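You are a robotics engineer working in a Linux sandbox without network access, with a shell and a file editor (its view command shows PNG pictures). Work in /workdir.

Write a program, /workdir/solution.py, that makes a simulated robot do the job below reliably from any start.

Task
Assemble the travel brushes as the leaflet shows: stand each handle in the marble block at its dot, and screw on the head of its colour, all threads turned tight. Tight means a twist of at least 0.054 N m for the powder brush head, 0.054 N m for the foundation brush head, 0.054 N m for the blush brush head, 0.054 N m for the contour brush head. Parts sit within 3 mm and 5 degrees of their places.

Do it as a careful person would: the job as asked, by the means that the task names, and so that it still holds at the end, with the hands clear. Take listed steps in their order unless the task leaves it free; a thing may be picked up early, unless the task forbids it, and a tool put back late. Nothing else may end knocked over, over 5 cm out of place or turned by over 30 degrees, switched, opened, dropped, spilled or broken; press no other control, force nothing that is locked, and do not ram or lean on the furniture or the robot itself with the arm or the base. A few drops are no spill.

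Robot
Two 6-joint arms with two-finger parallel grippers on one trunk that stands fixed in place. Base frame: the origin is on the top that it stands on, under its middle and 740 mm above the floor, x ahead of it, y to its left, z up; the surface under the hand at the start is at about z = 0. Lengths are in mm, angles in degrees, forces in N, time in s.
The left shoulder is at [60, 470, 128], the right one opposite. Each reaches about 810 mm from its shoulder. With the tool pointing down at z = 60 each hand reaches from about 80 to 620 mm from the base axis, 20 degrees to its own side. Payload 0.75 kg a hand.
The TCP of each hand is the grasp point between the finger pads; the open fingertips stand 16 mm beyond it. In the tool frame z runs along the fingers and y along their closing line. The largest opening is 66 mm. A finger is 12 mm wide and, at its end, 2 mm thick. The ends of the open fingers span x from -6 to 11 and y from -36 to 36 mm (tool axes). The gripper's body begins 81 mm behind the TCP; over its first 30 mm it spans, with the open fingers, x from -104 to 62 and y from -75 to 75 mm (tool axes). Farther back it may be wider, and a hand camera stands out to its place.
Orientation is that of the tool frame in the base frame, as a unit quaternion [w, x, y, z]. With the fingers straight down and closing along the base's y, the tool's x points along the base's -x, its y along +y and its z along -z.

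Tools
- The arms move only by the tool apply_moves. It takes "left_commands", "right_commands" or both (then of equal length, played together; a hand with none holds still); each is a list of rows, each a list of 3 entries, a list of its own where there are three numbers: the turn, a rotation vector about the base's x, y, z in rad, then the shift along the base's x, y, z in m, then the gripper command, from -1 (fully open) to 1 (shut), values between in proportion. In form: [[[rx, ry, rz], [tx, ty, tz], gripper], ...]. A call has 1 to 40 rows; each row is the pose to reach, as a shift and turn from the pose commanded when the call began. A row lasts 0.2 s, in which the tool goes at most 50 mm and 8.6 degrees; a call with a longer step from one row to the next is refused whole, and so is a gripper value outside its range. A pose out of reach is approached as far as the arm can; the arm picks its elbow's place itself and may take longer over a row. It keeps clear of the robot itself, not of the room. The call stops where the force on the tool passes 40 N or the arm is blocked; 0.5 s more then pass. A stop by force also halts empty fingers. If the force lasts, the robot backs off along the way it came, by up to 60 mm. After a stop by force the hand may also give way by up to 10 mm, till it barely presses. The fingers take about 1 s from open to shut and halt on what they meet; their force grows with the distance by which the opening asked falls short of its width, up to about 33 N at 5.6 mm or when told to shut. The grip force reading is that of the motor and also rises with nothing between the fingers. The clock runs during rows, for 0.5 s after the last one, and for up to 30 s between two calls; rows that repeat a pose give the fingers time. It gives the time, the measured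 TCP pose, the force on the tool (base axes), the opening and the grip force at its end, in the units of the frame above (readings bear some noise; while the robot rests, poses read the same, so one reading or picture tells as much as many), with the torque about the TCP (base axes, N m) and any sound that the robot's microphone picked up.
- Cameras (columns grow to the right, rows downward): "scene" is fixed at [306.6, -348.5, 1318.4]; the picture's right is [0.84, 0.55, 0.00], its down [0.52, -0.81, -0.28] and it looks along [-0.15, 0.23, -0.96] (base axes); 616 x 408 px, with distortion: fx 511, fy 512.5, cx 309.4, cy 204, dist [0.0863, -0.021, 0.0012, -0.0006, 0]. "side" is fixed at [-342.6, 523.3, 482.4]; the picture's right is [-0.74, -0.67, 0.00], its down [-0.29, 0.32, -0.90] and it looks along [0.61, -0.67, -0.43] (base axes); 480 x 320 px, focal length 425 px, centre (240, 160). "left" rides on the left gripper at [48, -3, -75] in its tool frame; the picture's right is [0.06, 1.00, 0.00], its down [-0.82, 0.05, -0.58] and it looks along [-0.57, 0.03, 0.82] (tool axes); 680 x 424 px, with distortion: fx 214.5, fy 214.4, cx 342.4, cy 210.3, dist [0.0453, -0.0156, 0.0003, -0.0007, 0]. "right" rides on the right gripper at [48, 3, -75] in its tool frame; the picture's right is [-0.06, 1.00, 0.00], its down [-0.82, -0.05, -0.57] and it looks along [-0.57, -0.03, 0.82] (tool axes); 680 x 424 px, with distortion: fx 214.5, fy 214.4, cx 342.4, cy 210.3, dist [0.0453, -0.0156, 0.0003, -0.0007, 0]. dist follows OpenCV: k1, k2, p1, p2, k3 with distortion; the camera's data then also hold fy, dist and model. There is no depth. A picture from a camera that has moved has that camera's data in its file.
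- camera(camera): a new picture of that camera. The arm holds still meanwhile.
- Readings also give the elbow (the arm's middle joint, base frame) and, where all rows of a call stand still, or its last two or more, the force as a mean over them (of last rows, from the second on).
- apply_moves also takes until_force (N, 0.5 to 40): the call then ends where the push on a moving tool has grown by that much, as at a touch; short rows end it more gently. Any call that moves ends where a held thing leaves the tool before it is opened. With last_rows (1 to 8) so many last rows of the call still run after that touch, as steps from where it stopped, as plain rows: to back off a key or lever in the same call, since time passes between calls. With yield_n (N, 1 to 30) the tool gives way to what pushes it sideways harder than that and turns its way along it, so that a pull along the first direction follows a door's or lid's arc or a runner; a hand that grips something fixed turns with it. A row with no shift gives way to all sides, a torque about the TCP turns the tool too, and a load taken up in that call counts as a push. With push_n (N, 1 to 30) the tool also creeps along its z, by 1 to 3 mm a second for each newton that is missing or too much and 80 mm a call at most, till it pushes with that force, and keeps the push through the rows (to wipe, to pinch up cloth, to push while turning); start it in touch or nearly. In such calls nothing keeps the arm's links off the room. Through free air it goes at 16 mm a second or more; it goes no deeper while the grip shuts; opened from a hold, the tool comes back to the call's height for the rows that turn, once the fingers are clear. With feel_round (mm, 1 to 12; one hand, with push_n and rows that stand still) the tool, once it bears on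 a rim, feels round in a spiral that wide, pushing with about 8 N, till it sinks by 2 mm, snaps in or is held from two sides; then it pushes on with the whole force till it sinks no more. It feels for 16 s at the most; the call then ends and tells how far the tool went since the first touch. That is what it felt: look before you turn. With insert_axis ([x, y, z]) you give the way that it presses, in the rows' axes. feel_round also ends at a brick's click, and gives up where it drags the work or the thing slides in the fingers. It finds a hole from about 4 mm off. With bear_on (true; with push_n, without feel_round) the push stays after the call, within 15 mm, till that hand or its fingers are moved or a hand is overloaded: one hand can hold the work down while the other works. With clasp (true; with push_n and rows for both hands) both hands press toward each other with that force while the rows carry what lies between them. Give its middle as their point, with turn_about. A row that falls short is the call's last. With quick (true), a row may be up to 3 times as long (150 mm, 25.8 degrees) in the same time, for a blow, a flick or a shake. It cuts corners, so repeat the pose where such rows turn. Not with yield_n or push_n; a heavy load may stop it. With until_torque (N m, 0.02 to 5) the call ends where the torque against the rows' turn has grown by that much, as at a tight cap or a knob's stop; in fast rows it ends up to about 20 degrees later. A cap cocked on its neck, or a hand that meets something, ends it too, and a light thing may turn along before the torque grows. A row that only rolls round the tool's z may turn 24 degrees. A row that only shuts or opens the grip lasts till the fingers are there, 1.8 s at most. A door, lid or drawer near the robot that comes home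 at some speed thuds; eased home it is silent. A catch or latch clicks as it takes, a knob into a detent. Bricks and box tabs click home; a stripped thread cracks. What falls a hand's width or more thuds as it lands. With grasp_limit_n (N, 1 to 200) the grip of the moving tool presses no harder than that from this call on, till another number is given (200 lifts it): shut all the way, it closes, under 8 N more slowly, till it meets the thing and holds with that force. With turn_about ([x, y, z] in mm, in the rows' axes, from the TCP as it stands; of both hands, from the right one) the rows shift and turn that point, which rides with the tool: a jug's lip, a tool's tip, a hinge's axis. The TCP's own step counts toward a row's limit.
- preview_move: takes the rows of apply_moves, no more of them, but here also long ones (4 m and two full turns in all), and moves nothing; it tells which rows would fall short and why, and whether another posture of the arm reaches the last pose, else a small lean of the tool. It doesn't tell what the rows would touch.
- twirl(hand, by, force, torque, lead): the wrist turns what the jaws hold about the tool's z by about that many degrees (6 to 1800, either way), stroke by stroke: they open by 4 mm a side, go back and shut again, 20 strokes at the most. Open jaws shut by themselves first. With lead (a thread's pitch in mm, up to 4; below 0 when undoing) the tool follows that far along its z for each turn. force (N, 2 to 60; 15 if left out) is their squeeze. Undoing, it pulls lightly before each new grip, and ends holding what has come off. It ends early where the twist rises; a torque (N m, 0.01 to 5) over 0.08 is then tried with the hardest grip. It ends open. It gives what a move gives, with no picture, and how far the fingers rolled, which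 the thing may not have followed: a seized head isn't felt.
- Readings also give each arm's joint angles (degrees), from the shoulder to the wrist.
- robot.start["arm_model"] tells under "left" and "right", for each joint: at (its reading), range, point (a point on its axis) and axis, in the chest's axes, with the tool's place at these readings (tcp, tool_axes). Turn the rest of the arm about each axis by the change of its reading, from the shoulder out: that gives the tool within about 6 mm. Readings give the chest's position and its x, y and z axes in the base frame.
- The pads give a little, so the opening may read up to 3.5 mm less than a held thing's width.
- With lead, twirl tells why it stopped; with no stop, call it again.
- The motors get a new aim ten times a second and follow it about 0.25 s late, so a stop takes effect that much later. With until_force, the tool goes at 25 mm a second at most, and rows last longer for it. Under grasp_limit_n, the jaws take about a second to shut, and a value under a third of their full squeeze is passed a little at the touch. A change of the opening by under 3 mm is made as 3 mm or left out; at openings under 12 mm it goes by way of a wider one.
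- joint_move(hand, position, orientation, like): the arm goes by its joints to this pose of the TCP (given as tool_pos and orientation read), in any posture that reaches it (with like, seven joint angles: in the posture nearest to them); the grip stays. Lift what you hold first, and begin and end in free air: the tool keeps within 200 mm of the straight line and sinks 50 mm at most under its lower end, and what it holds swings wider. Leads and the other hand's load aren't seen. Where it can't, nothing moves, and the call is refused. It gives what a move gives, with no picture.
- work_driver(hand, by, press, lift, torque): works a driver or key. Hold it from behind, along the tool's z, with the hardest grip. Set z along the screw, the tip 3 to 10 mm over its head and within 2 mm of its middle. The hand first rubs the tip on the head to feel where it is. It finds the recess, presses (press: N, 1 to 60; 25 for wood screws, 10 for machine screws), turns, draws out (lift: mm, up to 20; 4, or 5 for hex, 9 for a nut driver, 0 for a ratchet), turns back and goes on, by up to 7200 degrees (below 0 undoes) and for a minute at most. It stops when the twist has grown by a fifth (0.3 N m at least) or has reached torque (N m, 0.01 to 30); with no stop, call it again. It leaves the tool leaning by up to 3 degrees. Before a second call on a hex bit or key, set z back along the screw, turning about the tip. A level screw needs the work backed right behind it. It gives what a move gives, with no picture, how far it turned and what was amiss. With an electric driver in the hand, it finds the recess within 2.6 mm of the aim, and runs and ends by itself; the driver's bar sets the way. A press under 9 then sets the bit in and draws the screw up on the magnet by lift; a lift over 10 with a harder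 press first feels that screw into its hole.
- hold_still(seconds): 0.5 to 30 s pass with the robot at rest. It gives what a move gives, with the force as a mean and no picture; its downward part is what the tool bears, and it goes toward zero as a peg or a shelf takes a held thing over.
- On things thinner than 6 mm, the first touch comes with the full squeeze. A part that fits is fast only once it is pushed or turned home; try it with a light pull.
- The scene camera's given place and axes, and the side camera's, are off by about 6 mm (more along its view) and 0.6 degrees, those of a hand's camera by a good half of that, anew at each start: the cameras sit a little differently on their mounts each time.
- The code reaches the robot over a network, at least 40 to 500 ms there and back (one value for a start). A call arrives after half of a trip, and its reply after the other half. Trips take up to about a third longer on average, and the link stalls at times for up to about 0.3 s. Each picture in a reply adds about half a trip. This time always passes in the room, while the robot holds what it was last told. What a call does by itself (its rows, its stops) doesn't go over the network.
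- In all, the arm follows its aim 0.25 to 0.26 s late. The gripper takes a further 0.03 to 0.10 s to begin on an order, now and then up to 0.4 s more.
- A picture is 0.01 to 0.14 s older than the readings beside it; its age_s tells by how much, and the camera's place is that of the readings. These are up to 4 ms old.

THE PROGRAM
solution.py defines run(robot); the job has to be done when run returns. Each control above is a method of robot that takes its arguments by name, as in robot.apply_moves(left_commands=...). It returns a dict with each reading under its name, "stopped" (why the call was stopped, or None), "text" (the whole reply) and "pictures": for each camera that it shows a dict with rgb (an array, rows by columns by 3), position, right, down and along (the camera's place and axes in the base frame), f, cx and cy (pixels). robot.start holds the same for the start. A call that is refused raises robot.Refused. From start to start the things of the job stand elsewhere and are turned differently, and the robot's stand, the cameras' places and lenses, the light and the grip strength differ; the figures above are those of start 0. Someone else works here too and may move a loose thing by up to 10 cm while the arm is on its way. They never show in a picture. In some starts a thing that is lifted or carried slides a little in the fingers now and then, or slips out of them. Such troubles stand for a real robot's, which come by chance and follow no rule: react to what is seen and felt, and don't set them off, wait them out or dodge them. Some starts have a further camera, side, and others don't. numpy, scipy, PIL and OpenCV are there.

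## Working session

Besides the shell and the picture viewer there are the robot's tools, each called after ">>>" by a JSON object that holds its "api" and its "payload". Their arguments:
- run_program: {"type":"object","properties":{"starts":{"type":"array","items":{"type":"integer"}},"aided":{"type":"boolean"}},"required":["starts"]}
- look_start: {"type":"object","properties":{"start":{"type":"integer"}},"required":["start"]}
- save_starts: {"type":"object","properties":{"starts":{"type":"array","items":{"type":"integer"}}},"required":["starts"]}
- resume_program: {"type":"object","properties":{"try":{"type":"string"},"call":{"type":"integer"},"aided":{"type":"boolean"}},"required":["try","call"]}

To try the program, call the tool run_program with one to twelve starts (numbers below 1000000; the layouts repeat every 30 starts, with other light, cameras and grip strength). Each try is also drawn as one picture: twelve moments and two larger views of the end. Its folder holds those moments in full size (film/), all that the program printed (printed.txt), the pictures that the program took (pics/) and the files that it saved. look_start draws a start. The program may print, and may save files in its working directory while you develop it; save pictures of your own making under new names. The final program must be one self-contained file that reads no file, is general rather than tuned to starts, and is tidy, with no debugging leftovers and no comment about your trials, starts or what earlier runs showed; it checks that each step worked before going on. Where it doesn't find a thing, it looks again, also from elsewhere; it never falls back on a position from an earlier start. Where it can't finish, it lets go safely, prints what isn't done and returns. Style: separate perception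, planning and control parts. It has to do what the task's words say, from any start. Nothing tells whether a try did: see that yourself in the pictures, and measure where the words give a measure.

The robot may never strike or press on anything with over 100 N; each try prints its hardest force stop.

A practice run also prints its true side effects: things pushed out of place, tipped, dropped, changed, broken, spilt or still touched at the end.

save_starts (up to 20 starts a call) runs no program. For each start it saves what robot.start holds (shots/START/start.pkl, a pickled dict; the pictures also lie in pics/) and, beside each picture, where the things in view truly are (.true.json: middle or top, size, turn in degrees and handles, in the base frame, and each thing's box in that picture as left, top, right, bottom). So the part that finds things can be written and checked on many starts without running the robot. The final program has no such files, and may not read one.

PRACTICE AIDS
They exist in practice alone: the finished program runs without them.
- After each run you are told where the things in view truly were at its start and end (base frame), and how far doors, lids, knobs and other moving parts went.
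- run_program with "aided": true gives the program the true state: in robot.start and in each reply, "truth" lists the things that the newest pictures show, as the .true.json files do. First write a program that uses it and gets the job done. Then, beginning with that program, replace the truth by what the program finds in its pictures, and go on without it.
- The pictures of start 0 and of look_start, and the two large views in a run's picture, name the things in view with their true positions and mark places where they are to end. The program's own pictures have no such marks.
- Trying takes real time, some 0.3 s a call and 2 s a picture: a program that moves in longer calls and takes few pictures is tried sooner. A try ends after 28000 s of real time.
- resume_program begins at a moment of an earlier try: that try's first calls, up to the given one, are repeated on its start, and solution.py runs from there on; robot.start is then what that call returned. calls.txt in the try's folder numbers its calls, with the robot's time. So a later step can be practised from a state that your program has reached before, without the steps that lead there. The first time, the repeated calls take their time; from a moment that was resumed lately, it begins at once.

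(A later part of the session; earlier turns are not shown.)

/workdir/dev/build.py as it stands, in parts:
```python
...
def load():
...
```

```bash
cd /workdir && ls && ls src dev && wc -l src/*.py
```

```text
dev
pics
runs
shots
solution.py
src
start0
view
dev:
an1.py
arm1.py
blk0.py
blk1.py
blk2.py
build.py
cal0.pkl
cal21.pkl
cal8.pkl
calb0_1.pkl
calb0_2.2.pkl
calb21_1.pkl
calb21_2.2.pkl
calb8_1.pkl
calb8_2.2.pkl
exp1.py
exp2.py
fing.py
fing2.py
geo.py
kin.py
lib0.py
mont.py
mt.pkl
t_block.py

src:
a_geometry.py
a_zdev.py
b_kinematics.py
c_parts.py
d_views.py
e_block.py
h_calibration.py
m_arm.py
   86 src/a_geometry.py
   12 src/a_zdev.py
   65 src/b_kinematics.py
   34 src/c_parts.py
  164 src/d_views.py
   90 src/e_block.py
   96 src/h_calibration.py
  168 src/m_arm.py
  715 total
```

```bash
cd /workdir && cat src/a_geometry.py src/a_zdev.py src/b_kinematics.py src/c_parts.py
```

```text
"""Assemble the travel brushes: stand each handle in its socket, then screw its head on.

Lengths are in mm. Angles are in radians unless a name says degrees. Poses are 4 x 4 matrices.
"""
import cv2
import numpy as np
from scipy.optimize import least_squares
from scipy.spatial.transform import Rotation

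# ======================================================================================
# Geometry
# ======================================================================================

X, Y, Z = np.eye(3)
DOWN = np.diag([-1.0, 1.0, -1.0])
rad = np.radians


def unit(v):
    v = np.asarray(v, float)
    return v / np.maximum(np.linalg.norm(v, axis=-1, keepdims=True), 1e-9)


def wrap(angle, period=2 * np.pi):
    return (angle + period / 2) % period - period / 2


def rot(vector):
    return cv2.Rodrigues(np.array(vector, float))[0]


def rotvec(matrix):
    return Rotation.from_matrix(matrix[:3, :3]).as_rotvec()


def nearest_rotation(matrix):
    u, _, vt = np.linalg.svd(matrix)
    return u @ vt


def pose(rotation=None, position=(0, 0, 0)):
    T = np.eye(4)
    if rotation is not None:
        T[:3, :3] = rotation
    T[:3, 3] = position
    return T


def flat_pose(x, y, z, yaw):
    return pose(rot(Z * yaw), (x, y, z))


def inverse(T):
    return pose(T[:3, :3].T, -T[:3, :3].T @ T[:3, 3])


def apply(T, points):
    return np.asarray(points, float) @ T[:3, :3].T + T[:3, 3]


def shifted(T, shift):
    return pose(T[:3, :3], T[:3, 3] + shift)


def twist(six):
    """The pose with this shift (first three) and rotation vector (last three)."""
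    return pose(rot(six[3:]), six[:3])


def untwist(T):
    return np.r_[T[:3, 3], rotvec(T)]


def heading(vector):
    return np.arctan2(vector[1], vector[0])


def turn_onto(a, b):
    """The least rotation that takes direction a to direction b."""
    axis = np.cross(a, b)
    return rot(unit(axis) * np.arctan2(np.linalg.norm(axis), np.dot(a, b)))


def ring(radius, count, z=0.0):
    a = np.arange(count) * 2 * np.pi / count
    return np.c_[radius * np.cos(a), radius * np.sin(a), np.full(count, z)]
import pickle, atexit  #DEV
_DEV = {"t": 0.0, "n": 0, "views": []}  #DEV
np.set_printoptions(precision=2, suppress=True, linewidth=220)  #DEV
def clock(reply):  #DEV
    _DEV["t"] = max(_DEV["t"], reply["time"])  #DEV
def note(*args, level=1):  #DEV
    with open("log.txt", "a") as f: print(f"{_DEV['t']:.0f}" + " " * level, *[round(float(a), 2) if isinstance(a, (float, np.floating)) else a for a in args], file=f)  #DEV
def keep(arm, view):  #DEV
    _DEV["n"] += 1; view.number = _DEV["n"]  #DEV
    rgb = np.round(255 * view.light ** (1 / 2.2)).astype(np.uint8)  #DEV
    pickle.dump(dict(png=cv2.imencode(".png", rgb)[1], hand=arm.hand, camera=view.camera, tool=view.tool, opening=arm.opening, joints=view.joints, t=_DEV["t"], focal=view.focal, centre=view.centre, lens=view.lens), open(f"v{view.number:03d}.pkl", "wb"))  #DEV
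    note("view", view.number, arm.hand, view.tool[:3, 3], arm.opening, level=2)  #DEV
# ======================================================================================
# Planning: the arm's kinematics
# ======================================================================================

MOVING_JOINTS = [0, 1, 3, 4, 5, 6]
TURN_WEIGHT = np.array([1, 1, 1, 200, 200, 200.0])


class Kinematics:
    """One arm as its motors read it."""

    def __init__(self, model, chest):
        self.home = rad(np.array(model["at"])[MOVING_JOINTS])
        self.limits = rad(np.array(model["range"])[MOVING_JOINTS])
        self.points = np.array(model["point"])[MOVING_JOINTS] + chest
        self.axes = unit(np.array(model["axis"])[MOVING_JOINTS])
        self.tool = pose(nearest_rotation(np.array(model["tool_axes"]).T), np.array(model["tcp"]) + chest)
        self.shoulder = self.points[1]

    def chain(self, q):
        """The tool's pose, and each joint's axis and a point on it."""
        R, t = np.eye(3), np.zeros(3)
        axes, points = np.empty((6, 3)), np.empty((6, 3))
        for j in range(6):
            axes[j], points[j] = R @ self.axes[j], R @ self.points[j] + t
            R = R @ rot(self.axes[j] * (q[j] - self.home[j]))
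            t = points[j] - R @ self.points[j]
        return pose(R, t) @ self.tool, axes, points

    def forward(self, q):
        return self.chain(q)[0]

    def jacobian(self, q, point=(0, 0, 0)):
        """The tool's pose, and how a point of the tool shifts and turns with each joint."""
        T, axes, points = self.chain(q)
        return T, np.vstack([np.cross(axes, apply(T, point) - points).T, axes.T])

    def solve(self, goal, seed):
        """The joints nearest to the seed that put the tool at the goal, or None."""
        q = np.array(seed, float)
        for _ in range(60):
            T, J = self.jacobian(q)
            error = pose_error(goal, T) * TURN_WEIGHT
            if np.abs(error).max() < 0.005:
                return q
            J = J * TURN_WEIGHT[:, None]
            step = np.linalg.solve(J.T @ J + 4 * np.eye(6), J.T @ error)
            q += step * min(1.0, 0.3 / np.abs(step).max())
        return None

    def leverage(self, q):
        """Rough gravity load on each joint, in N m."""
        T, axes, points = self.chain(q)
        centres = np.vstack([(points[1:5] + points[2:6]) / 2, apply(T, [-10, 0, -100])])
        weights = np.array([7.8, 4.9, 3.9, 1.5, 6.9])
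        load = np.zeros(6)
        for j in range(1, 6):
            moment = weights[j - 1:] @ (centres[j - 1:] - points[j])
            load[j] = (moment[0] * axes[j, 1] - moment[1] * axes[j, 0]) / 1000
        return load


def pose_error(goal, T):
    """Shift and turn, in base axes, that take pose T to the goal."""
    return np.r_[goal[:3, 3] - T[:3, 3], rotvec(goal[:3, :3] @ T[:3, :3].T)]
# ======================================================================================
# The things of the job, and the hand
# ======================================================================================

COLOURS = ("pink", "teal", "black", "purple")           # in the order of the block's dots
LEAFLET_ORDER = ("teal", "pink", "purple", "black")
ABSORBS = {"pink": Y, "teal": X, "black": np.ones(3) / 3, "purple": Y}
GREY = np.ones(3) / 3

# The block's frame lies in the middle of its top face, x along the sockets.
BLOCK_HALF = (118.0, 30.0)
BLOCK_TOP = 36.0
SOCKET_HALF = 8.75
SOCKETS = {colour: X * (k - 1.5) * 62.0 for k, colour in enumerate(COLOURS)}
DOT_OFFSET = -19.0 * Y
DOT_RADIUS = 6.5

# A finger's outline in the tool frame, with y counted from its pad.
FINGER_OUTLINE = np.array([[14.9, 17.1, -18.0], [8.6, 0.1, 16.7], [-1.5, -0.2, 15.8], [-19.3, 4.8, -32.0]])
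FINGER_HULLS = (
    np.array([[8.6, 0, 16.7], [-1.5, 0, 15.8], [20, 31, -46], [17, 5, -42], [-30, 7, -60], [-30, 31, -60]]),
    np.array([[17, 5, -41], [23, 9, -43], [23, 70, -43], [28, 9, -56], [-30, 7, -60], [-30, 70, -60],
              [-20, 7, -85], [-20, 70, -85]]))
FULL_OPENING = 66.0
FINGERTIP = 16.0


def box_corners(low, high):
    return np.array([[x, y, z] for x in (low[0], high[0]) for y in (low[1], high[1]) for z in (low[2], high[2])],
                    float)


def finger_points(points, opening, side):
    return (points + Y * opening / 2) * [1, side, 1]
```

```bash
cd /workdir && cat src/d_views.py src/e_block.py
```

```text
# ======================================================================================
# Perception: pictures, and fitting a shape's edges to them
# ======================================================================================

LINEAR_LIGHT = ((np.arange(256) / 255.0) ** 2.2).astype(np.float32)


def given_camera_pose(picture):
    axes = np.array([picture["right"], picture["down"], picture["along"]], float).T
    return pose(nearest_rotation(axes), picture["position"])


def sample(image, pixels):
    grid = np.asarray(pixels, np.float32).reshape(-1, pixels.shape[-2], 2)
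    values = cv2.remap(image, grid, None, cv2.INTER_LINEAR, borderMode=cv2.BORDER_REPLICATE)
    return values.reshape(pixels.shape[:-1] + image.shape[2:])


class View:
    """One picture with its lens, its camera's pose, and a mask of what is hidden in it."""

    def __init__(self, picture):
        self.light = LINEAR_LIGHT[np.asarray(picture["rgb"], np.uint8)]
        self.focal = np.array([picture["f"], picture.get("fy", picture["f"])], float)
        self.centre = np.array([picture["cx"], picture["cy"]], float)
        self.lens = np.array(picture.get("dist", np.zeros(5)), float)
        self.camera = given_camera_pose(picture)
        self.hidden = np.zeros(self.light.shape[:2], np.uint8)
        self.joints = None
        self.tool = None

    def project(self, points):
        local = apply(inverse(self.camera), points)
        depth = np.maximum(local[..., 2], 1.0)
        x, y = local[..., 0] / depth, local[..., 1] / depth
        r2 = np.minimum(x * x + y * y, 4.0)
        k1, k2, p1, p2, k3 = self.lens
        gain = 1 + r2 * (k1 + r2 * (k2 + r2 * k3))
        u = x * gain + 2 * p1 * x * y + p2 * (r2 + 2 * x * x)
        v = y * gain + 2 * p2 * x * y + p1 * (r2 + 2 * y * y)
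        return np.clip(np.stack([u, v], -1) * self.focal + self.centre, -5000, 5000)

    def outline_mask(self, hulls, margin=3):
        """The pixels that these convex bodies cover."""
        mask = np.zeros_like(self.hidden)
        for points in hulls:
            points = points[apply(inverse(self.camera), points)[:, 2] > 3]
            if len(points) >= 3:
                cv2.fillConvexPoly(mask, cv2.convexHull(np.round(self.project(points)).astype(np.int32)), 1)
        return cv2.dilate(mask, np.ones((2 * margin + 1, 2 * margin + 1), np.uint8))

    def shows(self, pixels, hidden=None):
        hidden = self.hidden if hidden is None else hidden | self.hidden
        height, width = hidden.shape
        u, v = np.moveaxis(np.round(pixels).astype(int), -1, 0)
        inside = (u > 2) & (u < width - 3) & (v > 2) & (v < height - 3)
        return inside & (hidden[np.clip(v, 0, height - 1), np.clip(u, 0, width - 1)] == 0)

    def plan_view(self, xs, ys, z):
        """The picture laid out on a level grid, and where it is valid."""
        points = np.stack([*np.meshgrid(xs, ys), np.full((len(ys), len(xs)), float(z))], -1)
        pixels = self.project(points)
        valid = self.shows(pixels) & (apply(inverse(self.camera), points)[..., 2] > 10)
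        return sample(cv2.GaussianBlur(self.light, (0, 0), 0.6), pixels), valid


class Edges:
    """Points on a shape's edges. Along `outward` the light in `channel` rises."""

    def __init__(self):
        self.points, self.along, self.outward, self.channel = (np.zeros((0, 3)) for _ in range(4))

    def add(self, points, along, outward, channel):
        points = np.atleast_2d(points)
        for name, value in (("points", points), ("along", along), ("outward", outward), ("channel", channel)):
            setattr(self, name, np.vstack([getattr(self, name), np.broadcast_to(value, points.shape)]))

    def line(self, a, b, count, outward, channel, inset=0.12):
        t = np.linspace(inset, 1 - inset, count)[:, None]
        self.add(a * (1 - t) + b * t, unit(b - a), outward, channel)


def locate_edges(view, T, edges, reach, hidden=None):
    """Search across each expected edge. Gives the pixels, the normals, and which are in sight and found."""
    pixels = view.project(apply(T, edges.points))
    along = unit(view.project(apply(T, edges.points + 0.2 * edges.along)) - pixels)
    normals = np.c_[-along[:, 1], along[:, 0]]
    outward = view.project(apply(T, edges.points + 0.2 * edges.outward)) - pixels
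    normals *= np.where((outward * normals).sum(1) < 0, -1, 1)[:, None]
    steps = np.arange(-reach - 2.5, reach + 2.6, 0.5)
    across = pixels[:, None] + normals[:, None] * steps[None, :, None]
    profile = sum(sample(view.light, across + along[:, None] * k) for k in (-1, 0, 1)) / 3
    profile = cv2.GaussianBlur(profile, (0, 1), 1.2, sigmaY=1e-3)
    slope = np.einsum("nsc,nc->ns", np.gradient(profile, axis=1) * 2, edges.channel)
    contrast = slope / (np.einsum("nsc,nc->ns", profile, np.abs(edges.channel)) + 0.02)
    peak = np.zeros(slope.shape, bool)
    peak[:, 4:-4] = (slope[:, 4:-4] >= slope[:, 3:-5]) & (slope[:, 4:-4] >= slope[:, 5:-3])
    merit = np.where(peak, np.minimum(contrast, 0.5) * np.exp(-0.5 * (steps / reach) ** 2), -1)
    rows, best = np.arange(len(pixels)), np.clip(merit.argmax(1), 1, len(steps) - 2)
    a, b, c = (slope[rows, best + k] for k in (-1, 0, 1))
    offset = steps[best] + 0.5 * np.clip(0.5 * (a - c) / np.minimum(a - 2 * b + c, -1e-9), -1, 1)
    found_at = pixels + normals * offset[:, None]
    in_sight = view.shows(pixels, hidden) & (apply(inverse(view.camera) @ T, edges.points)[:, 2] > 10)
    found = in_sight & peak[rows, best] & (contrast[rows, best] > 0.035) & view.shows(found_at, hidden)
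    return found_at, normals, in_sight, found


class Fit:
    """A shape's fitted pose. The covariance is that of a twist in the shape's own frame."""

    def __init__(self, T, covariance, in_sight, matched):
        self.pose, self.covariance = T, covariance
        self.in_sight, self.matched = in_sight, matched
        self.share = matched / max(in_sight, 1)


def spread(shift, degrees):
    """A covariance from standard deviations in mm and degrees."""
    return np.diag(np.r_[np.broadcast_to(shift, 3), rad(np.broadcast_to(degrees, 3))] ** 2)


def fit_edges(view, edges_for, T, covariance, reaches, hidden=None, prior=None):
    """Move a shape from pose T until its edges lie on those of the picture.

    `edges_for` gives the shape's edges for an eye in the shape's frame. The covariance tells how far
    the shape may be from the prior pose, which is T unless given.
    """
    prior = T if prior is None else prior
    information = np.linalg.inv(covariance)
    nudges = [twist(step) for step in np.diag([0.1, 0.1, 0.1, 0.001, 0.001, 0.001])]
    for reach in reaches:
        edges = edges_for(apply(inverse(T), view.camera[:3, 3]))
        target, normals, in_sight, found = locate_edges(view, T, edges, reach, hidden)

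        def misses(candidate):
            return ((view.project(apply(candidate, edges.points)) - target) * normals).sum(1)

        for scale in (reach / 2, reach / 4, max(reach / 6, 0.3)):
            miss = misses(T)
            J = np.array([misses(T @ nudge) - miss for nudge in nudges]).T / [0.1, 0.1, 0.1, 0.001, 0.001, 0.001]
            weights = found / (1 + (miss / scale) ** 2) / max(scale, 0.6) ** 2
            normal_matrix = J.T @ (J * weights[:, None]) + information
            pull = J.T @ (weights * miss) + information @ untwist(inverse(prior) @ T)
            T = T @ twist(-np.linalg.solve(normal_matrix, pull))
    matched = found & (np.abs(misses(T)) < 0.7)
    return Fit(T, np.linalg.inv(normal_matrix), int(in_sight.sum()), int(matched.sum()))


def finger_hulls(tool, opening):
    return [apply(tool, finger_points(hull, opening, side)) for hull in FINGER_HULLS for side in (-1, 1)]


def fit_fingers(view, tool, opening):
    """The tool's pose as its camera sees it, from the outline of the fingers."""
    edges = Edges()
    for side in (-1, 1):
        a, b, c, d = finger_points(FINGER_OUTLINE, opening, side)
        edges.line(a, b, 16, X, GREY, 0.07)
        edges.line(b, c, 6, -side * Y, GREY, 0.25)
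        edges.line(c, d, 16, -side * Y, GREY, 0.07)
    doubt = spread(3.0, 0.4)
    fits = [fit_edges(view, lambda eye: edges, tool, doubt, reaches)
            for reaches in ((24, 12, 6, 3, 2), (10, 5, 3, 2))]
    return max(fits, key=lambda fit: fit.matched)
# ======================================================================================
# Perception: the marble block
# ======================================================================================


def block_edges(filled=()):
    edges = Edges()
    for colour, socket in SOCKETS.items():
        for n in (X, Y, -X, -Y) if colour not in filled else ():
            side = np.cross(Z, n)
            edges.line(socket + (n - side) * SOCKET_HALF, socket + (n + side) * SOCKET_HALF, 5, n, GREY, 0.15)
        rim = ring(1.0, 14)
        edges.add(socket + DOT_OFFSET + rim * DOT_RADIUS, np.cross(Z, rim), rim, ABSORBS[colour])
    length, width = BLOCK_HALF
    for s in (1, -1):
        edges.line(np.array([-length, s * width, 0]), np.array([length, s * width, 0]), 24, -s * Y, Z, 0.03)
        edges.line(np.array([s * length, -width, 0]), np.array([s * length, width, 0]), 8, -s * X, Z, 0.08)
    return edges


def fit_block(view, guess, covariance, reaches, filled=(), hidden=None):
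    edges = block_edges(filled)
    fit = fit_edges(view, lambda eye: edges, guess, covariance, reaches, hidden)
    return fit if fit.matched >= 45 and fit.share > 0.55 else None


def darkening(plan, width):
    """For each colour channel, how much darker spots up to this many cells wide are than their ground."""
    level = np.log(plan + 0.01) / 2.2
    kernel = cv2.getStructuringElement(cv2.MORPH_ELLIPSE, (width, width))
    return cv2.morphologyEx(cv2.GaussianBlur(level, (0, 0), 0.7), cv2.MORPH_CLOSE, kernel) - level


def colour_evidence(dark):
    """Maps from 0 to 1 of how much a darkening looks like each colour."""
    r, g, b = np.moveaxis(dark, -1, 0)
    raw = {"pink": np.minimum(g - r, 2 * (g - b)) / 0.3, "teal": (r - np.maximum(g, b)) / 0.3,
           "black": dark.min(-1) / 0.8, "purple": np.minimum(g - b, 2 * (g - r)) / 0.3}
    return {colour: np.tanh(np.maximum(value, 0)) for colour, value in raw.items()}


def search_block(view, filled=(), cell=2.0):
    """Find the block anywhere on the table by its pattern of dots and sockets."""
    xs, ys = np.arange(20, 480, cell), np.arange(-340, 380, cell)
    plan, valid = view.plan_view(xs, ys, BLOCK_TOP)
    dark = cv2.GaussianBlur(darkening(plan, 13), (0, 0), 1.5)
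    dots = colour_evidence(dark)
    holes = np.tanh(cv2.GaussianBlur(dark.min(-1), (0, 0), 1.5) / 0.5)
    places = np.array([SOCKETS[c] + DOT_OFFSET for c in COLOURS] + [SOCKETS[c] for c in COLOURS])
    pad = 64
    maps = [np.pad(m * valid, pad) for m in [dots[c] for c in COLOURS] + [holes] * 4]
    blurred = [cv2.GaussianBlur(cv2.dilate(m, np.ones((3, 3))), (0, 0), 1) for m in maps]
    candidates = []
    for yaw in rad(np.arange(0, 360, 3)):
        for scale in (0.92, 0.96, 1.0, 1.04, 1.08):
            cells = np.round(places @ rot(Z * yaw).T * scale / cell).astype(int)[:, :2] + pad
            score = sum(m[j:j + len(ys), i:i + len(xs)] for m, (i, j) in zip(blurred, cells))
            row, column = np.unravel_index(score.argmax(), score.shape)
            candidates.append((score[row, column], yaw, cells + (column, row), (xs[column], ys[row])))
    candidates.sort(key=lambda candidate: -candidate[0])
    tried = []
    for _, yaw, cells, middle in candidates:
        if len(tried) == 4:
            break
        if any(abs(wrap(yaw - other)) < rad(10) for other in tried):
            continue
        tried.append(yaw)
        guess = flat_pose(*middle, BLOCK_TOP, yaw)
        spots = [(place, peak_near(m, i, j)) for place, m, (i, j) in zip(places, maps, cells)]
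        spots = [(place, np.r_[(xs[0], ys[0]) + (spot - pad) * cell, BLOCK_TOP]) for place, spot in spots
                 if spot is not None]
        if len(spots) < 3:
            continue
        model, seen = (np.array(column) for column in zip(*spots))
        result = least_squares(
            lambda x: np.r_[(view.project(apply(guess @ twist(x), model)) - view.project(seen)).ravel(),
                            x * [0.05, 0.05, 0.1, 25, 25, 1]], np.zeros(6), loss="soft_l1")
        fit = fit_block(view, guess @ twist(result.x), spread(20.0, 8.0), (8, 5, 3, 2, 2), filled)
        if fit and fit.matched >= 70:
            return fit
    return None


def peak_near(evidence, column, row, radius=3):
    window = evidence[row - radius:row + radius + 1, column - radius:column + radius + 1]
    if window.size == 0 or window.max() < 0.3:
        return None
    weights = np.maximum(window - 0.7 * window.max(), 0)
    steps = np.arange(-radius, radius + 1)
    return np.array([column + weights.sum(0) @ steps / weights.sum(), row + weights.sum(1) @ steps / weights.sum()])
```

```bash
cd /workdir && cat src/h_calibration.py src/m_arm.py dev/exp2.py dev/build.py
```

```text
# ======================================================================================
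# Perception: where the hands truly are
# ======================================================================================


def adjoint(T):
    """Takes a twist in the frame T to the frame that T is given in."""
    R, p = T[:3, :3], T[:3, 3]
    return np.block([[R, np.cross(p, R.T).T], [np.zeros((3, 3)), R]])


def whitener(covariance):
    return np.linalg.inv(np.linalg.cholesky(covariance))


class ArmModel:
    """Corrects an arm's readings by joint offsets, sag under its weight, and the camera's seat."""

    DOUBT = np.r_[rad([1.5, 1.2, 1.5, 3.5, 3.5, 5.0]), rad([0.06, 0.08, 0.4])]

    def __init__(self, kinematics):
        self.kinematics = kinematics
        self.values = np.zeros(15)
        self.seat = None
        self.seat_whitener = None

    def set_seat(self, finger_fit, camera):
        self.seat = inverse(finger_fit.pose) @ camera
        self.seat_whitener = whitener(finger_fit.covariance + spread(0.3, 0.1))

    def correction(self, q, values=None, load=None):
        values = self.values if values is None else values
        load = self.kinematics.leverage(q) if load is None else load
        return values[:6] + load * [0, values[6], values[7], 0, values[8], 0]

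    def tool(self, q, values=None, load=None):
        return self.kinematics.forward(q + self.correction(q, values, load))

    def mount(self, values=None):
        return twist((self.values if values is None else values)[9:]) @ self.seat

    def solve(self, goal, seed):
        """The joint readings at which the tool is truly at the goal, or None."""
        true = self.kinematics.solve(goal, seed + self.correction(seed))
        return None if true is None else true - self.correction(true - self.values[:6])

    def prior_misfit(self, values):
        return np.r_[values[:9] / self.DOUBT, self.seat_whitener @ values[9:]]


class Calibration:
    """Fits both arm models to sightings of the block, which lies flat on the table."""

    def __init__(self, models):
        self.models = models
        self.sightings = []
        self.places = []

    def new_place(self, block):
        self.places.append(np.r_[block[:2, 3], heading(block[:3, 0])])

    def add(self, hand, view, fit):
        in_camera = inverse(view.camera) @ fit.pose
        to_block = adjoint(inverse(in_camera))
        covariance = fit.covariance + spread(0.15, 0.12) + to_block @ spread(0.4, 0.15) @ to_block.T
        load = self.models[hand].kinematics.leverage(view.joints)
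        self.sightings.append((hand, view.joints, load, in_camera, whitener(covariance), len(self.places) - 1))

    def block(self):
        x, y, yaw = self.places[-1]
        return flat_pose(x, y, BLOCK_TOP, yaw)

    def refit(self):
        hands = list(self.models)

        def split(x):
            return dict(zip(hands, x[:30].reshape(2, 15))), x[30:].reshape(-1, 3)

        def misfit(x):
            values, places = split(x)
            parts = [self.models[hand].prior_misfit(values[hand]) for hand in hands]
            for hand, q, load, in_camera, weight, place in self.sightings:
                model = self.models[hand]
                seen = model.tool(q, values[hand], load) @ model.mount(values[hand]) @ in_camera
                block = flat_pose(*places[place, :2], BLOCK_TOP, places[place, 2])
                parts.append(weight @ untwist(inverse(seen) @ block))
            return np.concatenate(parts)

        start = np.concatenate([self.models[hand].values for hand in hands] + self.places)
        result = least_squares(misfit, start, x_scale="jac", loss="soft_l1", f_scale=2.0, max_nfev=25, ftol=1e-4)
        values, places = split(result.x)
        for hand in hands:
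            self.models[hand].values = values[hand]
        self.places = list(places)
        note("calibration", [np.r_[np.degrees(values[h][:9]), values[h][9:12]] for h in hands], places,  #DEV
             np.sqrt((result.fun[30:].reshape(-1, 6) ** 2).mean(1)))  #DEV
# ======================================================================================
# Control: one arm
# ======================================================================================


class Trouble(Exception):
    """A step did not work out."""


def read_pose(reply, hand):
    w, x, y, z = reply[hand + "_orientation"]
    return pose(Rotation.from_quat([x, y, z, w]).as_matrix(), reply[hand + "_tool_pos"])


def blend(a, b, share):
    step = pose_error(b, a) * share
    return pose(rot(step[3:]) @ a[:3, :3], a[:3, 3] + step[:3])


class Arm:
    """Moves one arm to true poses, allowing for the sag and friction of its joints."""

    def __init__(self, robot, hand):
        self.robot, self.hand = robot, hand
        self.kinematics = Kinematics(robot.start["arm_model"][hand], np.array(robot.start["chest position"]))
        self.model = ArmModel(self.kinematics)
        self.grip = -1.0
        self.read(robot.start)
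        self.aim = self.joints.copy()
        self.given_mounts = []

    # ---- readings

    def read(self, reply):
        q = rad(np.array(reply[self.hand + "_joint angles"])[MOVING_JOINTS])
        T, J = self.kinematics.jacobian(q)
        self.read_pose = read_pose(reply, self.hand)
        weights = np.r_[np.full(3, 1 / 0.1), np.full(3, 1 / rad(0.06))]
        system = np.vstack([J * weights[:, None], np.eye(6) / rad(0.05)])
        error = np.r_[pose_error(self.read_pose, T) * weights, np.zeros(6)]
        self.joints = q + np.linalg.lstsq(system, error, rcond=None)[0]
        self.opening = reply[self.hand + "_opening"]
        self.reply = reply
        clock(reply)  #DEV

    @property
    def tool(self):
        return self.model.tool(self.joints)

    def picture(self):
        view = View(self.robot.camera(camera=self.hand)["pictures"][self.hand])
        self.given_mounts.append(inverse(self.read_pose) @ view.camera)
        first = self.given_mounts[0]
        given = first @ twist(np.median([untwist(inverse(first) @ m) for m in self.given_mounts], axis=0))
        T, J = self.kinematics.jacobian(self.joints)
        error = pose_error(view.camera @ inverse(given), T)
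        system = np.vstack([J * TURN_WEIGHT[:, None], np.eye(6) * 20])
        view.joints = self.joints + np.linalg.lstsq(system, np.r_[error * TURN_WEIGHT, np.zeros(6)], rcond=None)[0]
        return view

    def look(self):
        """A new picture, with the true pose of its camera and the fingers masked."""
        view = self.picture()
        view.tool = self.model.tool(view.joints)
        view.camera = view.tool @ self.model.mount()
        view.hidden = view.outline_mask(finger_hulls(view.tool, self.opening))
        keep(self, view)  #DEV
        return view

    # ---- rows

    def friction(self, q):
        """The middle and half width of the band in which each joint ignores its aim."""
        load = self.kinematics.leverage(q)
        middle = rad([0, -0.2 - 0.145 * load[1], -0.115 * load[2], -0.1 * load[3], -0.1 * load[4], 0])
        half = rad([0.17, 0.35 + 0.1 * abs(load[1]), 0.38, 0.12, 0.22, 0.2])
        return middle, half

    def play(self, aims, **options):
        """Send these joint aims as rows, split where a step is longer than a row can be."""
        poses, last, last_pose = [], self.aim, self.kinematics.forward(self.aim)
        for aim in aims:
            goal = self.kinematics.forward(aim)
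            step = pose_error(goal, last_pose)
            count = int(max(np.linalg.norm(step[:3]) / 45, np.linalg.norm(step[3:]) / rad(8))) + 1
            poses += [last + (aim - last) * k / count for k in range(1, count + 1)]
            last, last_pose = aim, goal
        for first in range(0, len(poses), 40):
            start = self.kinematics.forward(self.aim)
            steps = [pose_error(self.kinematics.forward(aim), start) for aim in poses[first:first + 40]]
            rows = [[step[3:].tolist(), (step[:3] / 1000).tolist(), self.grip] for step in steps]
            reply = self.robot.apply_moves(**{self.hand + "_commands": rows}, **options)
            self.aim = poses[first:first + 40][-1]
            self.read(reply)
            if reply["stopped"]:
                note("STOPPED", self.hand, reply["stopped"], reply["text"])  #DEV
                return False
        return True

    def aims_for(self, path, push=0.85):
        """Aims that lead each joint by its friction, so that it follows the path of joint readings."""
        aims, last, lead = [], self.joints, np.zeros(6)
        for q in path:
            middle, half = self.friction(q)
            if np.any(q != last):
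                lead = np.tanh((q - last) / rad(0.04))
            aims.append(q + middle + push * half * lead)
            last = q
        return aims

    def take_aim(self, goal):
        """Go to this pose of the readings by the joints, so that the aim is known exactly."""
        x, y, z, w = Rotation.from_matrix(goal[:3, :3]).as_quat().tolist()
        aim = self.kinematics.solve(goal, self.joints)
        like = np.insert(np.degrees(aim), 2, 0.0).tolist()
        self.read(self.robot.joint_move(hand=self.hand, position=goal[:3, 3].tolist(), orientation=[w, x, y, z],
                                        like=like))
        self.aim = aim

    # ---- moves

    def line(self, start, seed, goal, step):
        """Joint readings along a straight line."""
        change = pose_error(goal, start)
        count = int(max(np.linalg.norm(change[:3]) / step, np.linalg.norm(change[3:]) / rad(7))) + 1
        path = []
        for k in range(1, count + 1):
            seed = self.model.solve(blend(start, goal, k / count), seed)
            if seed is None:
                raise Trouble(f"the {self.hand} arm does not reach")
            path.append(seed)
        return path

    def swing(self, start, goal):
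        """Joint readings evenly from one posture to another."""
        count = int(np.max(np.abs(goal - start) / rad([4, 4, 5, 7, 7, 7]))) + 1
        return [start + (goal - start) * k / count for k in range(1, count + 1)]

    def follow(self, path, rest=1, **options):
        return self.play(self.aims_for(path + path[-1:] * rest), **options)

    def move(self, goal, step=30.0, rest=1, **options):
        return self.follow(self.line(self.tool, self.joints, goal, step), rest, **options)

    def settle(self, goal, point=(0, 0, 0), tolerance=(0.5, 0.5, 1.5), tries=4):
        """Work off what friction leaves of the way to the goal, with most care for one point of the tool."""
        weights = 1 / np.r_[tolerance, rad([0.5, 0.5, 0.7])]
        reluctance = np.diag(1 / rad([0.5, 0.3, 0.3, 1.0, 1.0, 1.0]))
        boost, last_lead = np.zeros(6), np.zeros(6)
        for _ in range(tries):
            T, J = self.kinematics.jacobian(self.joints + self.model.correction(self.joints), point)
            error = np.r_[apply(goal, point) - apply(T, point), pose_error(goal, T)[3:]] * weights
            note("settle", self.hand, error / weights * [1, 1, 1, 57.3, 57.3, 57.3], level=2)  #DEV
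            if np.abs(error).max() < 1:
                return True
            system = np.vstack([J * weights[:, None], 0.3 * reluctance])
            change = np.linalg.lstsq(system, np.r_[error, np.zeros(6)], rcond=None)[0]
            lead = np.sign(change) * (np.abs(change) > rad(0.035))
            boost = np.where(lead * last_lead > 0, boost + 0.7 * np.minimum(np.abs(change), rad(0.3)), 0)
            middle, half = self.friction(self.joints)
            self.play([self.joints + change + middle + lead * (0.85 * half + boost)] * 2)
            last_lead = lead
        return False

    def set_opening(self, opening, rows=3, **options):
        self.grip = float(np.clip(1 - 2 * opening / FULL_OPENING, -1, 1))
        middle, _ = self.friction(self.joints)
        self.play([self.joints + middle] * rows, **options)
def truth_of(reply):
    tr=reply['truth']; return {t['name']:t for t in (tr if isinstance(tr,list) else tr['things'])}
def upright(p,yaw,pitch=0): return pose(rot(Z*rad(yaw))@rot(-Y*rad(pitch))@DOWN,p)
def calibrate(robot):
    arms={h:Arm(robot,h) for h in('left','right')}; cal=Calibration({h:a.model for h,a in arms.items()}); SG={'left':1,'right':-1}
    for h,a in arms.items():
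        a.take_aim(upright([230,300*SG[h],230],-45*SG[h]))
    for h,a in arms.items():
        v=a.picture(); f=fit_fingers(v,a.kinematics.forward(v.joints),a.opening); a.model.set_seat(f,v.camera); note('fingers',f.share,a.model.seat[:3,3])
    for h,a in arms.items():
        sg=SG[h]; B=np.array([250,0,36.]) if not cal.places else cal.block()[:3,3]
        for yaw,pitch,dist,off in ((-85,25,290,30),(-90,0,220,20),(-150,10,200,20),(-10,10,200,30),(-60,30,170,0),(-45,0,170,40)):
            R=upright([0,0,0],yaw*sg,pitch)[:3,:3]; cam=B+[0,off*sg,0]-R@[-.3,0,.95]*dist
            q=a.model.solve(pose(R,cam-R@[48,0,-75]),a.joints)
            if q is None: continue
            a.follow(a.swing(a.joints,q)); v=a.look(); f=search_block(v)
            note('block',f and (f.matched,round(f.share,2),f.pose[:3,3]))
            if f:
                if not cal.places: cal.new_place(f.pose); B=f.pose[:3,3]
                cal.add(h,v,f)
        cal.refit()
        a.move(shifted(a.tool,Z*60)); a.follow(a.swing(a.joints,a.model.solve(upright([230,300*sg,230],-45*sg),a.joints)))
    return arms,cal
def run(robot):
    T=truth_of(robot.start); arms,cal=calibrate(robot); L,R=arms['left'],arms['right']
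    def swing(a,goal,seed=None):
        q=a.model.solve(goal,a.joints if seed is None else seed); a.follow(a.swing(a.joints,q)); note('swing',a.hand,np.degrees(q),np.degrees(a.aim-a.joints))
    for name in ('foundation','contour','blush','powder'):
        c=np.array(T[name+' brush head']['centre']); c[2]=0
        if name=='foundation':
            swing(R,upright(c+[-20,-40,150],0)); R.look()
        R.move(upright(c+[-25,0,75],0,25)); R.look()
    R.move(upright(c+[-25,0,200],0)); 
    H=T['teal brush handle']; c=np.array(H['centre']); yaw=H['yaw']+90; h=rot(Z*rad(yaw))@X
    G=upright(c-h*(42.5-22)+Z*10,yaw+180)@pose(None,[-3,0,0])
    swing(L,shifted(G,Z*130),L.joints+rad([0,0,0,0,0,-120])); L.look()
    L.grip=1-2*38/66; L.move(shifted(G,Z*35)); L.settle(shifted(G,Z*35)); L.look()
    L.move(G,step=10); L.settle(G,tolerance=(1,1,1)); L.look()
    L.set_opening(0); note('grip',L.opening,L.reply['left_finger_force']); L.look()
    hold=inverse(L.tool)@pose(np.c_[np.cross(np.cross(h,Z),h),np.cross(h,Z),h],c-h*42.5)
    L.move(shifted(G,Z*190)); L.look()
    HO=pose(np.c_[Z,-X,-Y],[240,-80,225])
    swing(L,HO,rad([55,-20,115,130,53,-65])); L.settle(HO,tolerance=(2,2,2)); L.look()
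    P=L.tool@hold; note('handle',P)
    R.grip=1-2*44/66
    for yaw in(0,180):
        G=upright(apply(P,[0,0,61]),yaw)
        swing(R,shifted(G,Z*45+Y*-60),R.joints+rad([0,0,0,0,0,yaw*.6])*-1); R.look()
    R.move(shifted(G,Z*45)); R.settle(shifted(G,Z*45)); R.look(); L.look()
    R.move(G,step=10); R.settle(G); R.look(); L.look(); robot.camera(camera='scene'); robot.camera(camera='side')
    R.set_opening(0); note('grip',R.opening); R.look()
    L.set_opening(44); L.move(L.tool@pose(None,[0,0,-50])); L.look(); R.look()
    L.move(L.tool@pose(None,[20,0,-100])); L.look()
import glob,sys,re
def source(extra=(),final=False):
    parts=[open(f).read() for f in sorted(glob.glob('/workdir/src/*.py'))+list(extra)]
    if final: parts=[''.join(l for l in p.splitlines(True) if not l.rstrip().endswith('#DEV')) for p in parts]
    return '\n\n'.join(p.strip('\n')+'\n' for p in parts if p.strip())
def load():
    g={}
    for f in sorted(glob.glob('/workdir/src/*.py')): exec(compile(open(f).read(),f,'exec'),g)
    g['note']=lambda *a,level=1: print(*a) if level<=g.get('LEVEL',1) else None
    import pickle,cv2
    def load_view(run,n):
        d=pickle.load(open(f'/workdir/runs/{run}/v{n:03d}.pkl','rb')); rgb=cv2.imdecode(d['png'],1)
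        v=g['View'](dict(rgb=rgb,f=d['focal'][0],fy=d['focal'][1],cx=d['centre'][0],cy=d['centre'][1],dist=d['lens'],right=d['camera'][:3,0],down=d['camera'][:3,1],along=d['camera'][:3,2],position=d['camera'][:3,3]))
        v.tool=d['tool']; v.joints=d['joints']; v.opening=d['opening']; v.bgr=rgb[...,::-1].copy(); v.hand=d['hand']; v.number=n
        v.hidden=v.outline_mask(g['finger_hulls'](v.tool,v.opening)); return v
    g['load_view']=load_view
    return g
if __name__=='__main__':
    a=sys.argv[1:]; open('/workdir/solution.py','w').write(source([x for x in a if x!='final'],'final' in a))
```

```bash
cd /workdir && sed -i 's/rad(\[55,-20,115,130,53,-65\])/rad([62.8,17.6,107.2,138,43.1,33.3])/; s/L.joints+rad(\[0,0,0,0,0,-120\])/np.r_[L.joints[:5],rad(-129)]/; s/R.joints+rad(\[0,0,0,0,0,yaw\*.6\])\*-1/np.r_[R.joints[:5],rad(65-yaw)]/' dev/exp2.py && grep -n "rad(" dev/exp2.py | tail -4 && python3 dev/build.py dev/exp2.py && python3 -c "
import pickle
d=pickle.load(open('shots/0/start.pkl','rb')); print(d.keys()); print(d['arm_model']['left'])" ; cat shots/0/pics/000_scene.true.json | head -c 2500
```

```text
34:    H=T['teal brush handle']; c=np.array(H['centre']); yaw=H['yaw']+90; h=rot(Z*rad(yaw))@X
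36:    swing(L,shifted(G,Z*130),np.r_[L.joints[:5],rad(-129)]); L.look()
43:    swing(L,HO,rad([62.8,17.6,107.2,138,43.1,33.3])); L.settle(HO,tolerance=(2,2,2)); L.look()
48:        swing(R,shifted(G,Z*45+Y*-60),np.r_[R.joints[:5],rad(65-yaw)]); R.look()
dict_keys(['stopped', 'text', 'time', 'left_tool_pos', 'left_orientation', 'left_contact_force', 'left_torque', 'left_opening', 'left_finger_force', 'left_joint angles', 'left_elbow', 'right_tool_pos', 'right_orientation', 'right_contact_force', 'right_torque', 'right_opening', 'right_finger_force', 'right_joint angles', 'right_elbow', 'chest position', 'chest axes', 'pictures', 'arm_model'])
{'at': [52.58, 22.16, 0.0, 54.76, 0.03, 103.87, 52.49], 'range': [[-175.0, 175.0], [-104.0, 70.0], [0.0, 0.0], [2.0, 178.0], [-175.0, 175.0], [-105.0, 126.0], [-175.0, 175.0]], 'point': [[60.0, 470.0, -48.0], [60.0, 470.0, 0.0], [60.0, 470.0, 0.0], [162.3, 336.4, 255.4], [280.7, 181.6, 300.7], [339.8, 104.3, 323.4], [338.9, 105.4, 218.6]], 'axis': [[0.0, 0.0, -1.0], [0.7942, 0.6077, 0.0], [0.0, 0.0, 0.0], [0.7942, 0.6077, 0.0], [-0.5919, 0.7735, -0.2265], [0.7942, 0.6076, -0.0006], [0.0088, -0.0105, 0.9999]], 'slides': [False, False, False, False, False, False, False], 'tcp': [338.2, 106.4, 123.6], 'tool_axes': [[-1.0, 0.0008, 0.008], [0.0009, 0.9999, 0.0105], [-0.008, 0.0105, -0.9999]]}
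{"time_s": 0.0, "things": [{"name": "marble block", "centre": [242.0, 30.0, 18.0], "size": [236.0, 60.0, 36.0], "yaw": 1.0, "tilt": 0, "foot_top_z": [0.0, 36.0], "box": [316, 179, 405, 248]}, {"name": "pink brush handle", "centre": [210.0, 181.0, 19.0], "size": [16.0, 16.0, 85.0], "yaw": -75.0, "tilt": 90, "foot_top_z": [11.0, 27.0], "box": [362, 154, 393, 168]}, {"name": "teal brush handle", "centre": [186.0, 268.0, 19.0], "size": [16.0, 16.0, 85.0], "yaw": -75.0, "tilt": 90, "foot_top_z": [11.0, 27.0], "box": [371, 126, 402, 139]}, {"name": "black brush handle", "centre": [221.0, 137.0, 19.0], "size": [16.0, 16.0, 85.0], "yaw": -75.0, "tilt": 90, "foot_top_z": [11.0, 27.0], "box": [357, 169, 389, 183]}, {"name": "purple brush handle", "centre": [198.0, 224.0, 19.0], "size": [16.0, 16.0, 85.0], "yaw": -75.0, "tilt": 90, "foot_top_z": [11.0, 27.0], "box": [367, 140, 398, 153]}, {"name": "powder brush head", "centre": [289.0, -361.0, 33.0], "size": [25.0, 24.0, 57.0], "yaw": -91.0, "tilt": 0, "foot_top_z": [4.0, 61.0], "box": [288, 348, 298, 359]}, {"name": "foundation brush head", "centre": [222.0, -279.0, 30.0], "size": [25.0, 22.0, 52.0], "yaw": -91.0, "tilt": 0, "foot_top_z": [4.0, 56.0], "box": [284, 304, 293, 314]}, {"name": "blush brush head", "centre": [292.0, -281.0, 29.0], "size": [25.0, 22.0, 50.0], "yaw": -91.0, "tilt": 0, "foot_top_z": [4.0, 55.0], "box": [307, 320, 317, 330]}, {"name": "contour brush head", "centre": [219.0, -359.0, 26.0], "size": [25.0, 22.0, 45.0], "yaw": -91.0, "tilt": 0, "foot_top_z": [4.0, 49.0], "box": [265, 332, 275, 342]}, {"name": "leaflet", "centre": [506.0, -124.0, 133.0], "size": [420.0, 193.0, 265.0], "yaw": -84.0, "tilt": 0, "foot_top_z": [0.0, 265.0], "box": [347, 229, 509, 411]}, {"name": "handle tray", "centre": [205.0, 203.0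, 6.0], "size": [200.0, 150.0, 11.0], "yaw": -75.0, "tilt": 0, "foot_top_z": [0.0, 11.0], "box": [345, 117, 415, 197]}, {"name": "brush head tray", "centre": [255.0, -320.0, 6.0], "size": [160.0, 150.0, 11.0], "yaw": -91.0, "tilt": 0, "foot_top_z": [0.0, 11.0], "box": [249, 293, 332, 377]}, {"name": "lilac pyjama shorts", "centre": [289.0, 474.0, 34.0], "corners": [[184.0, 529.0, 1.0], [215.0, 381.0, 34.0], [438.0, 436.0, 2.0], [413.0, 555.0, 3.0]], "top_z": 115.0, "own_corners": [[279.0, 428.0, 1.0], [408.0, 437.0, 1.0], [408.0, 541.0, 5.0], [259.0, 567.0, 2.0]], "lies_open": 0.18, "neck": [365.0, 494.0, 1.0], "box": [416, 60, 508, 136]}]}
```

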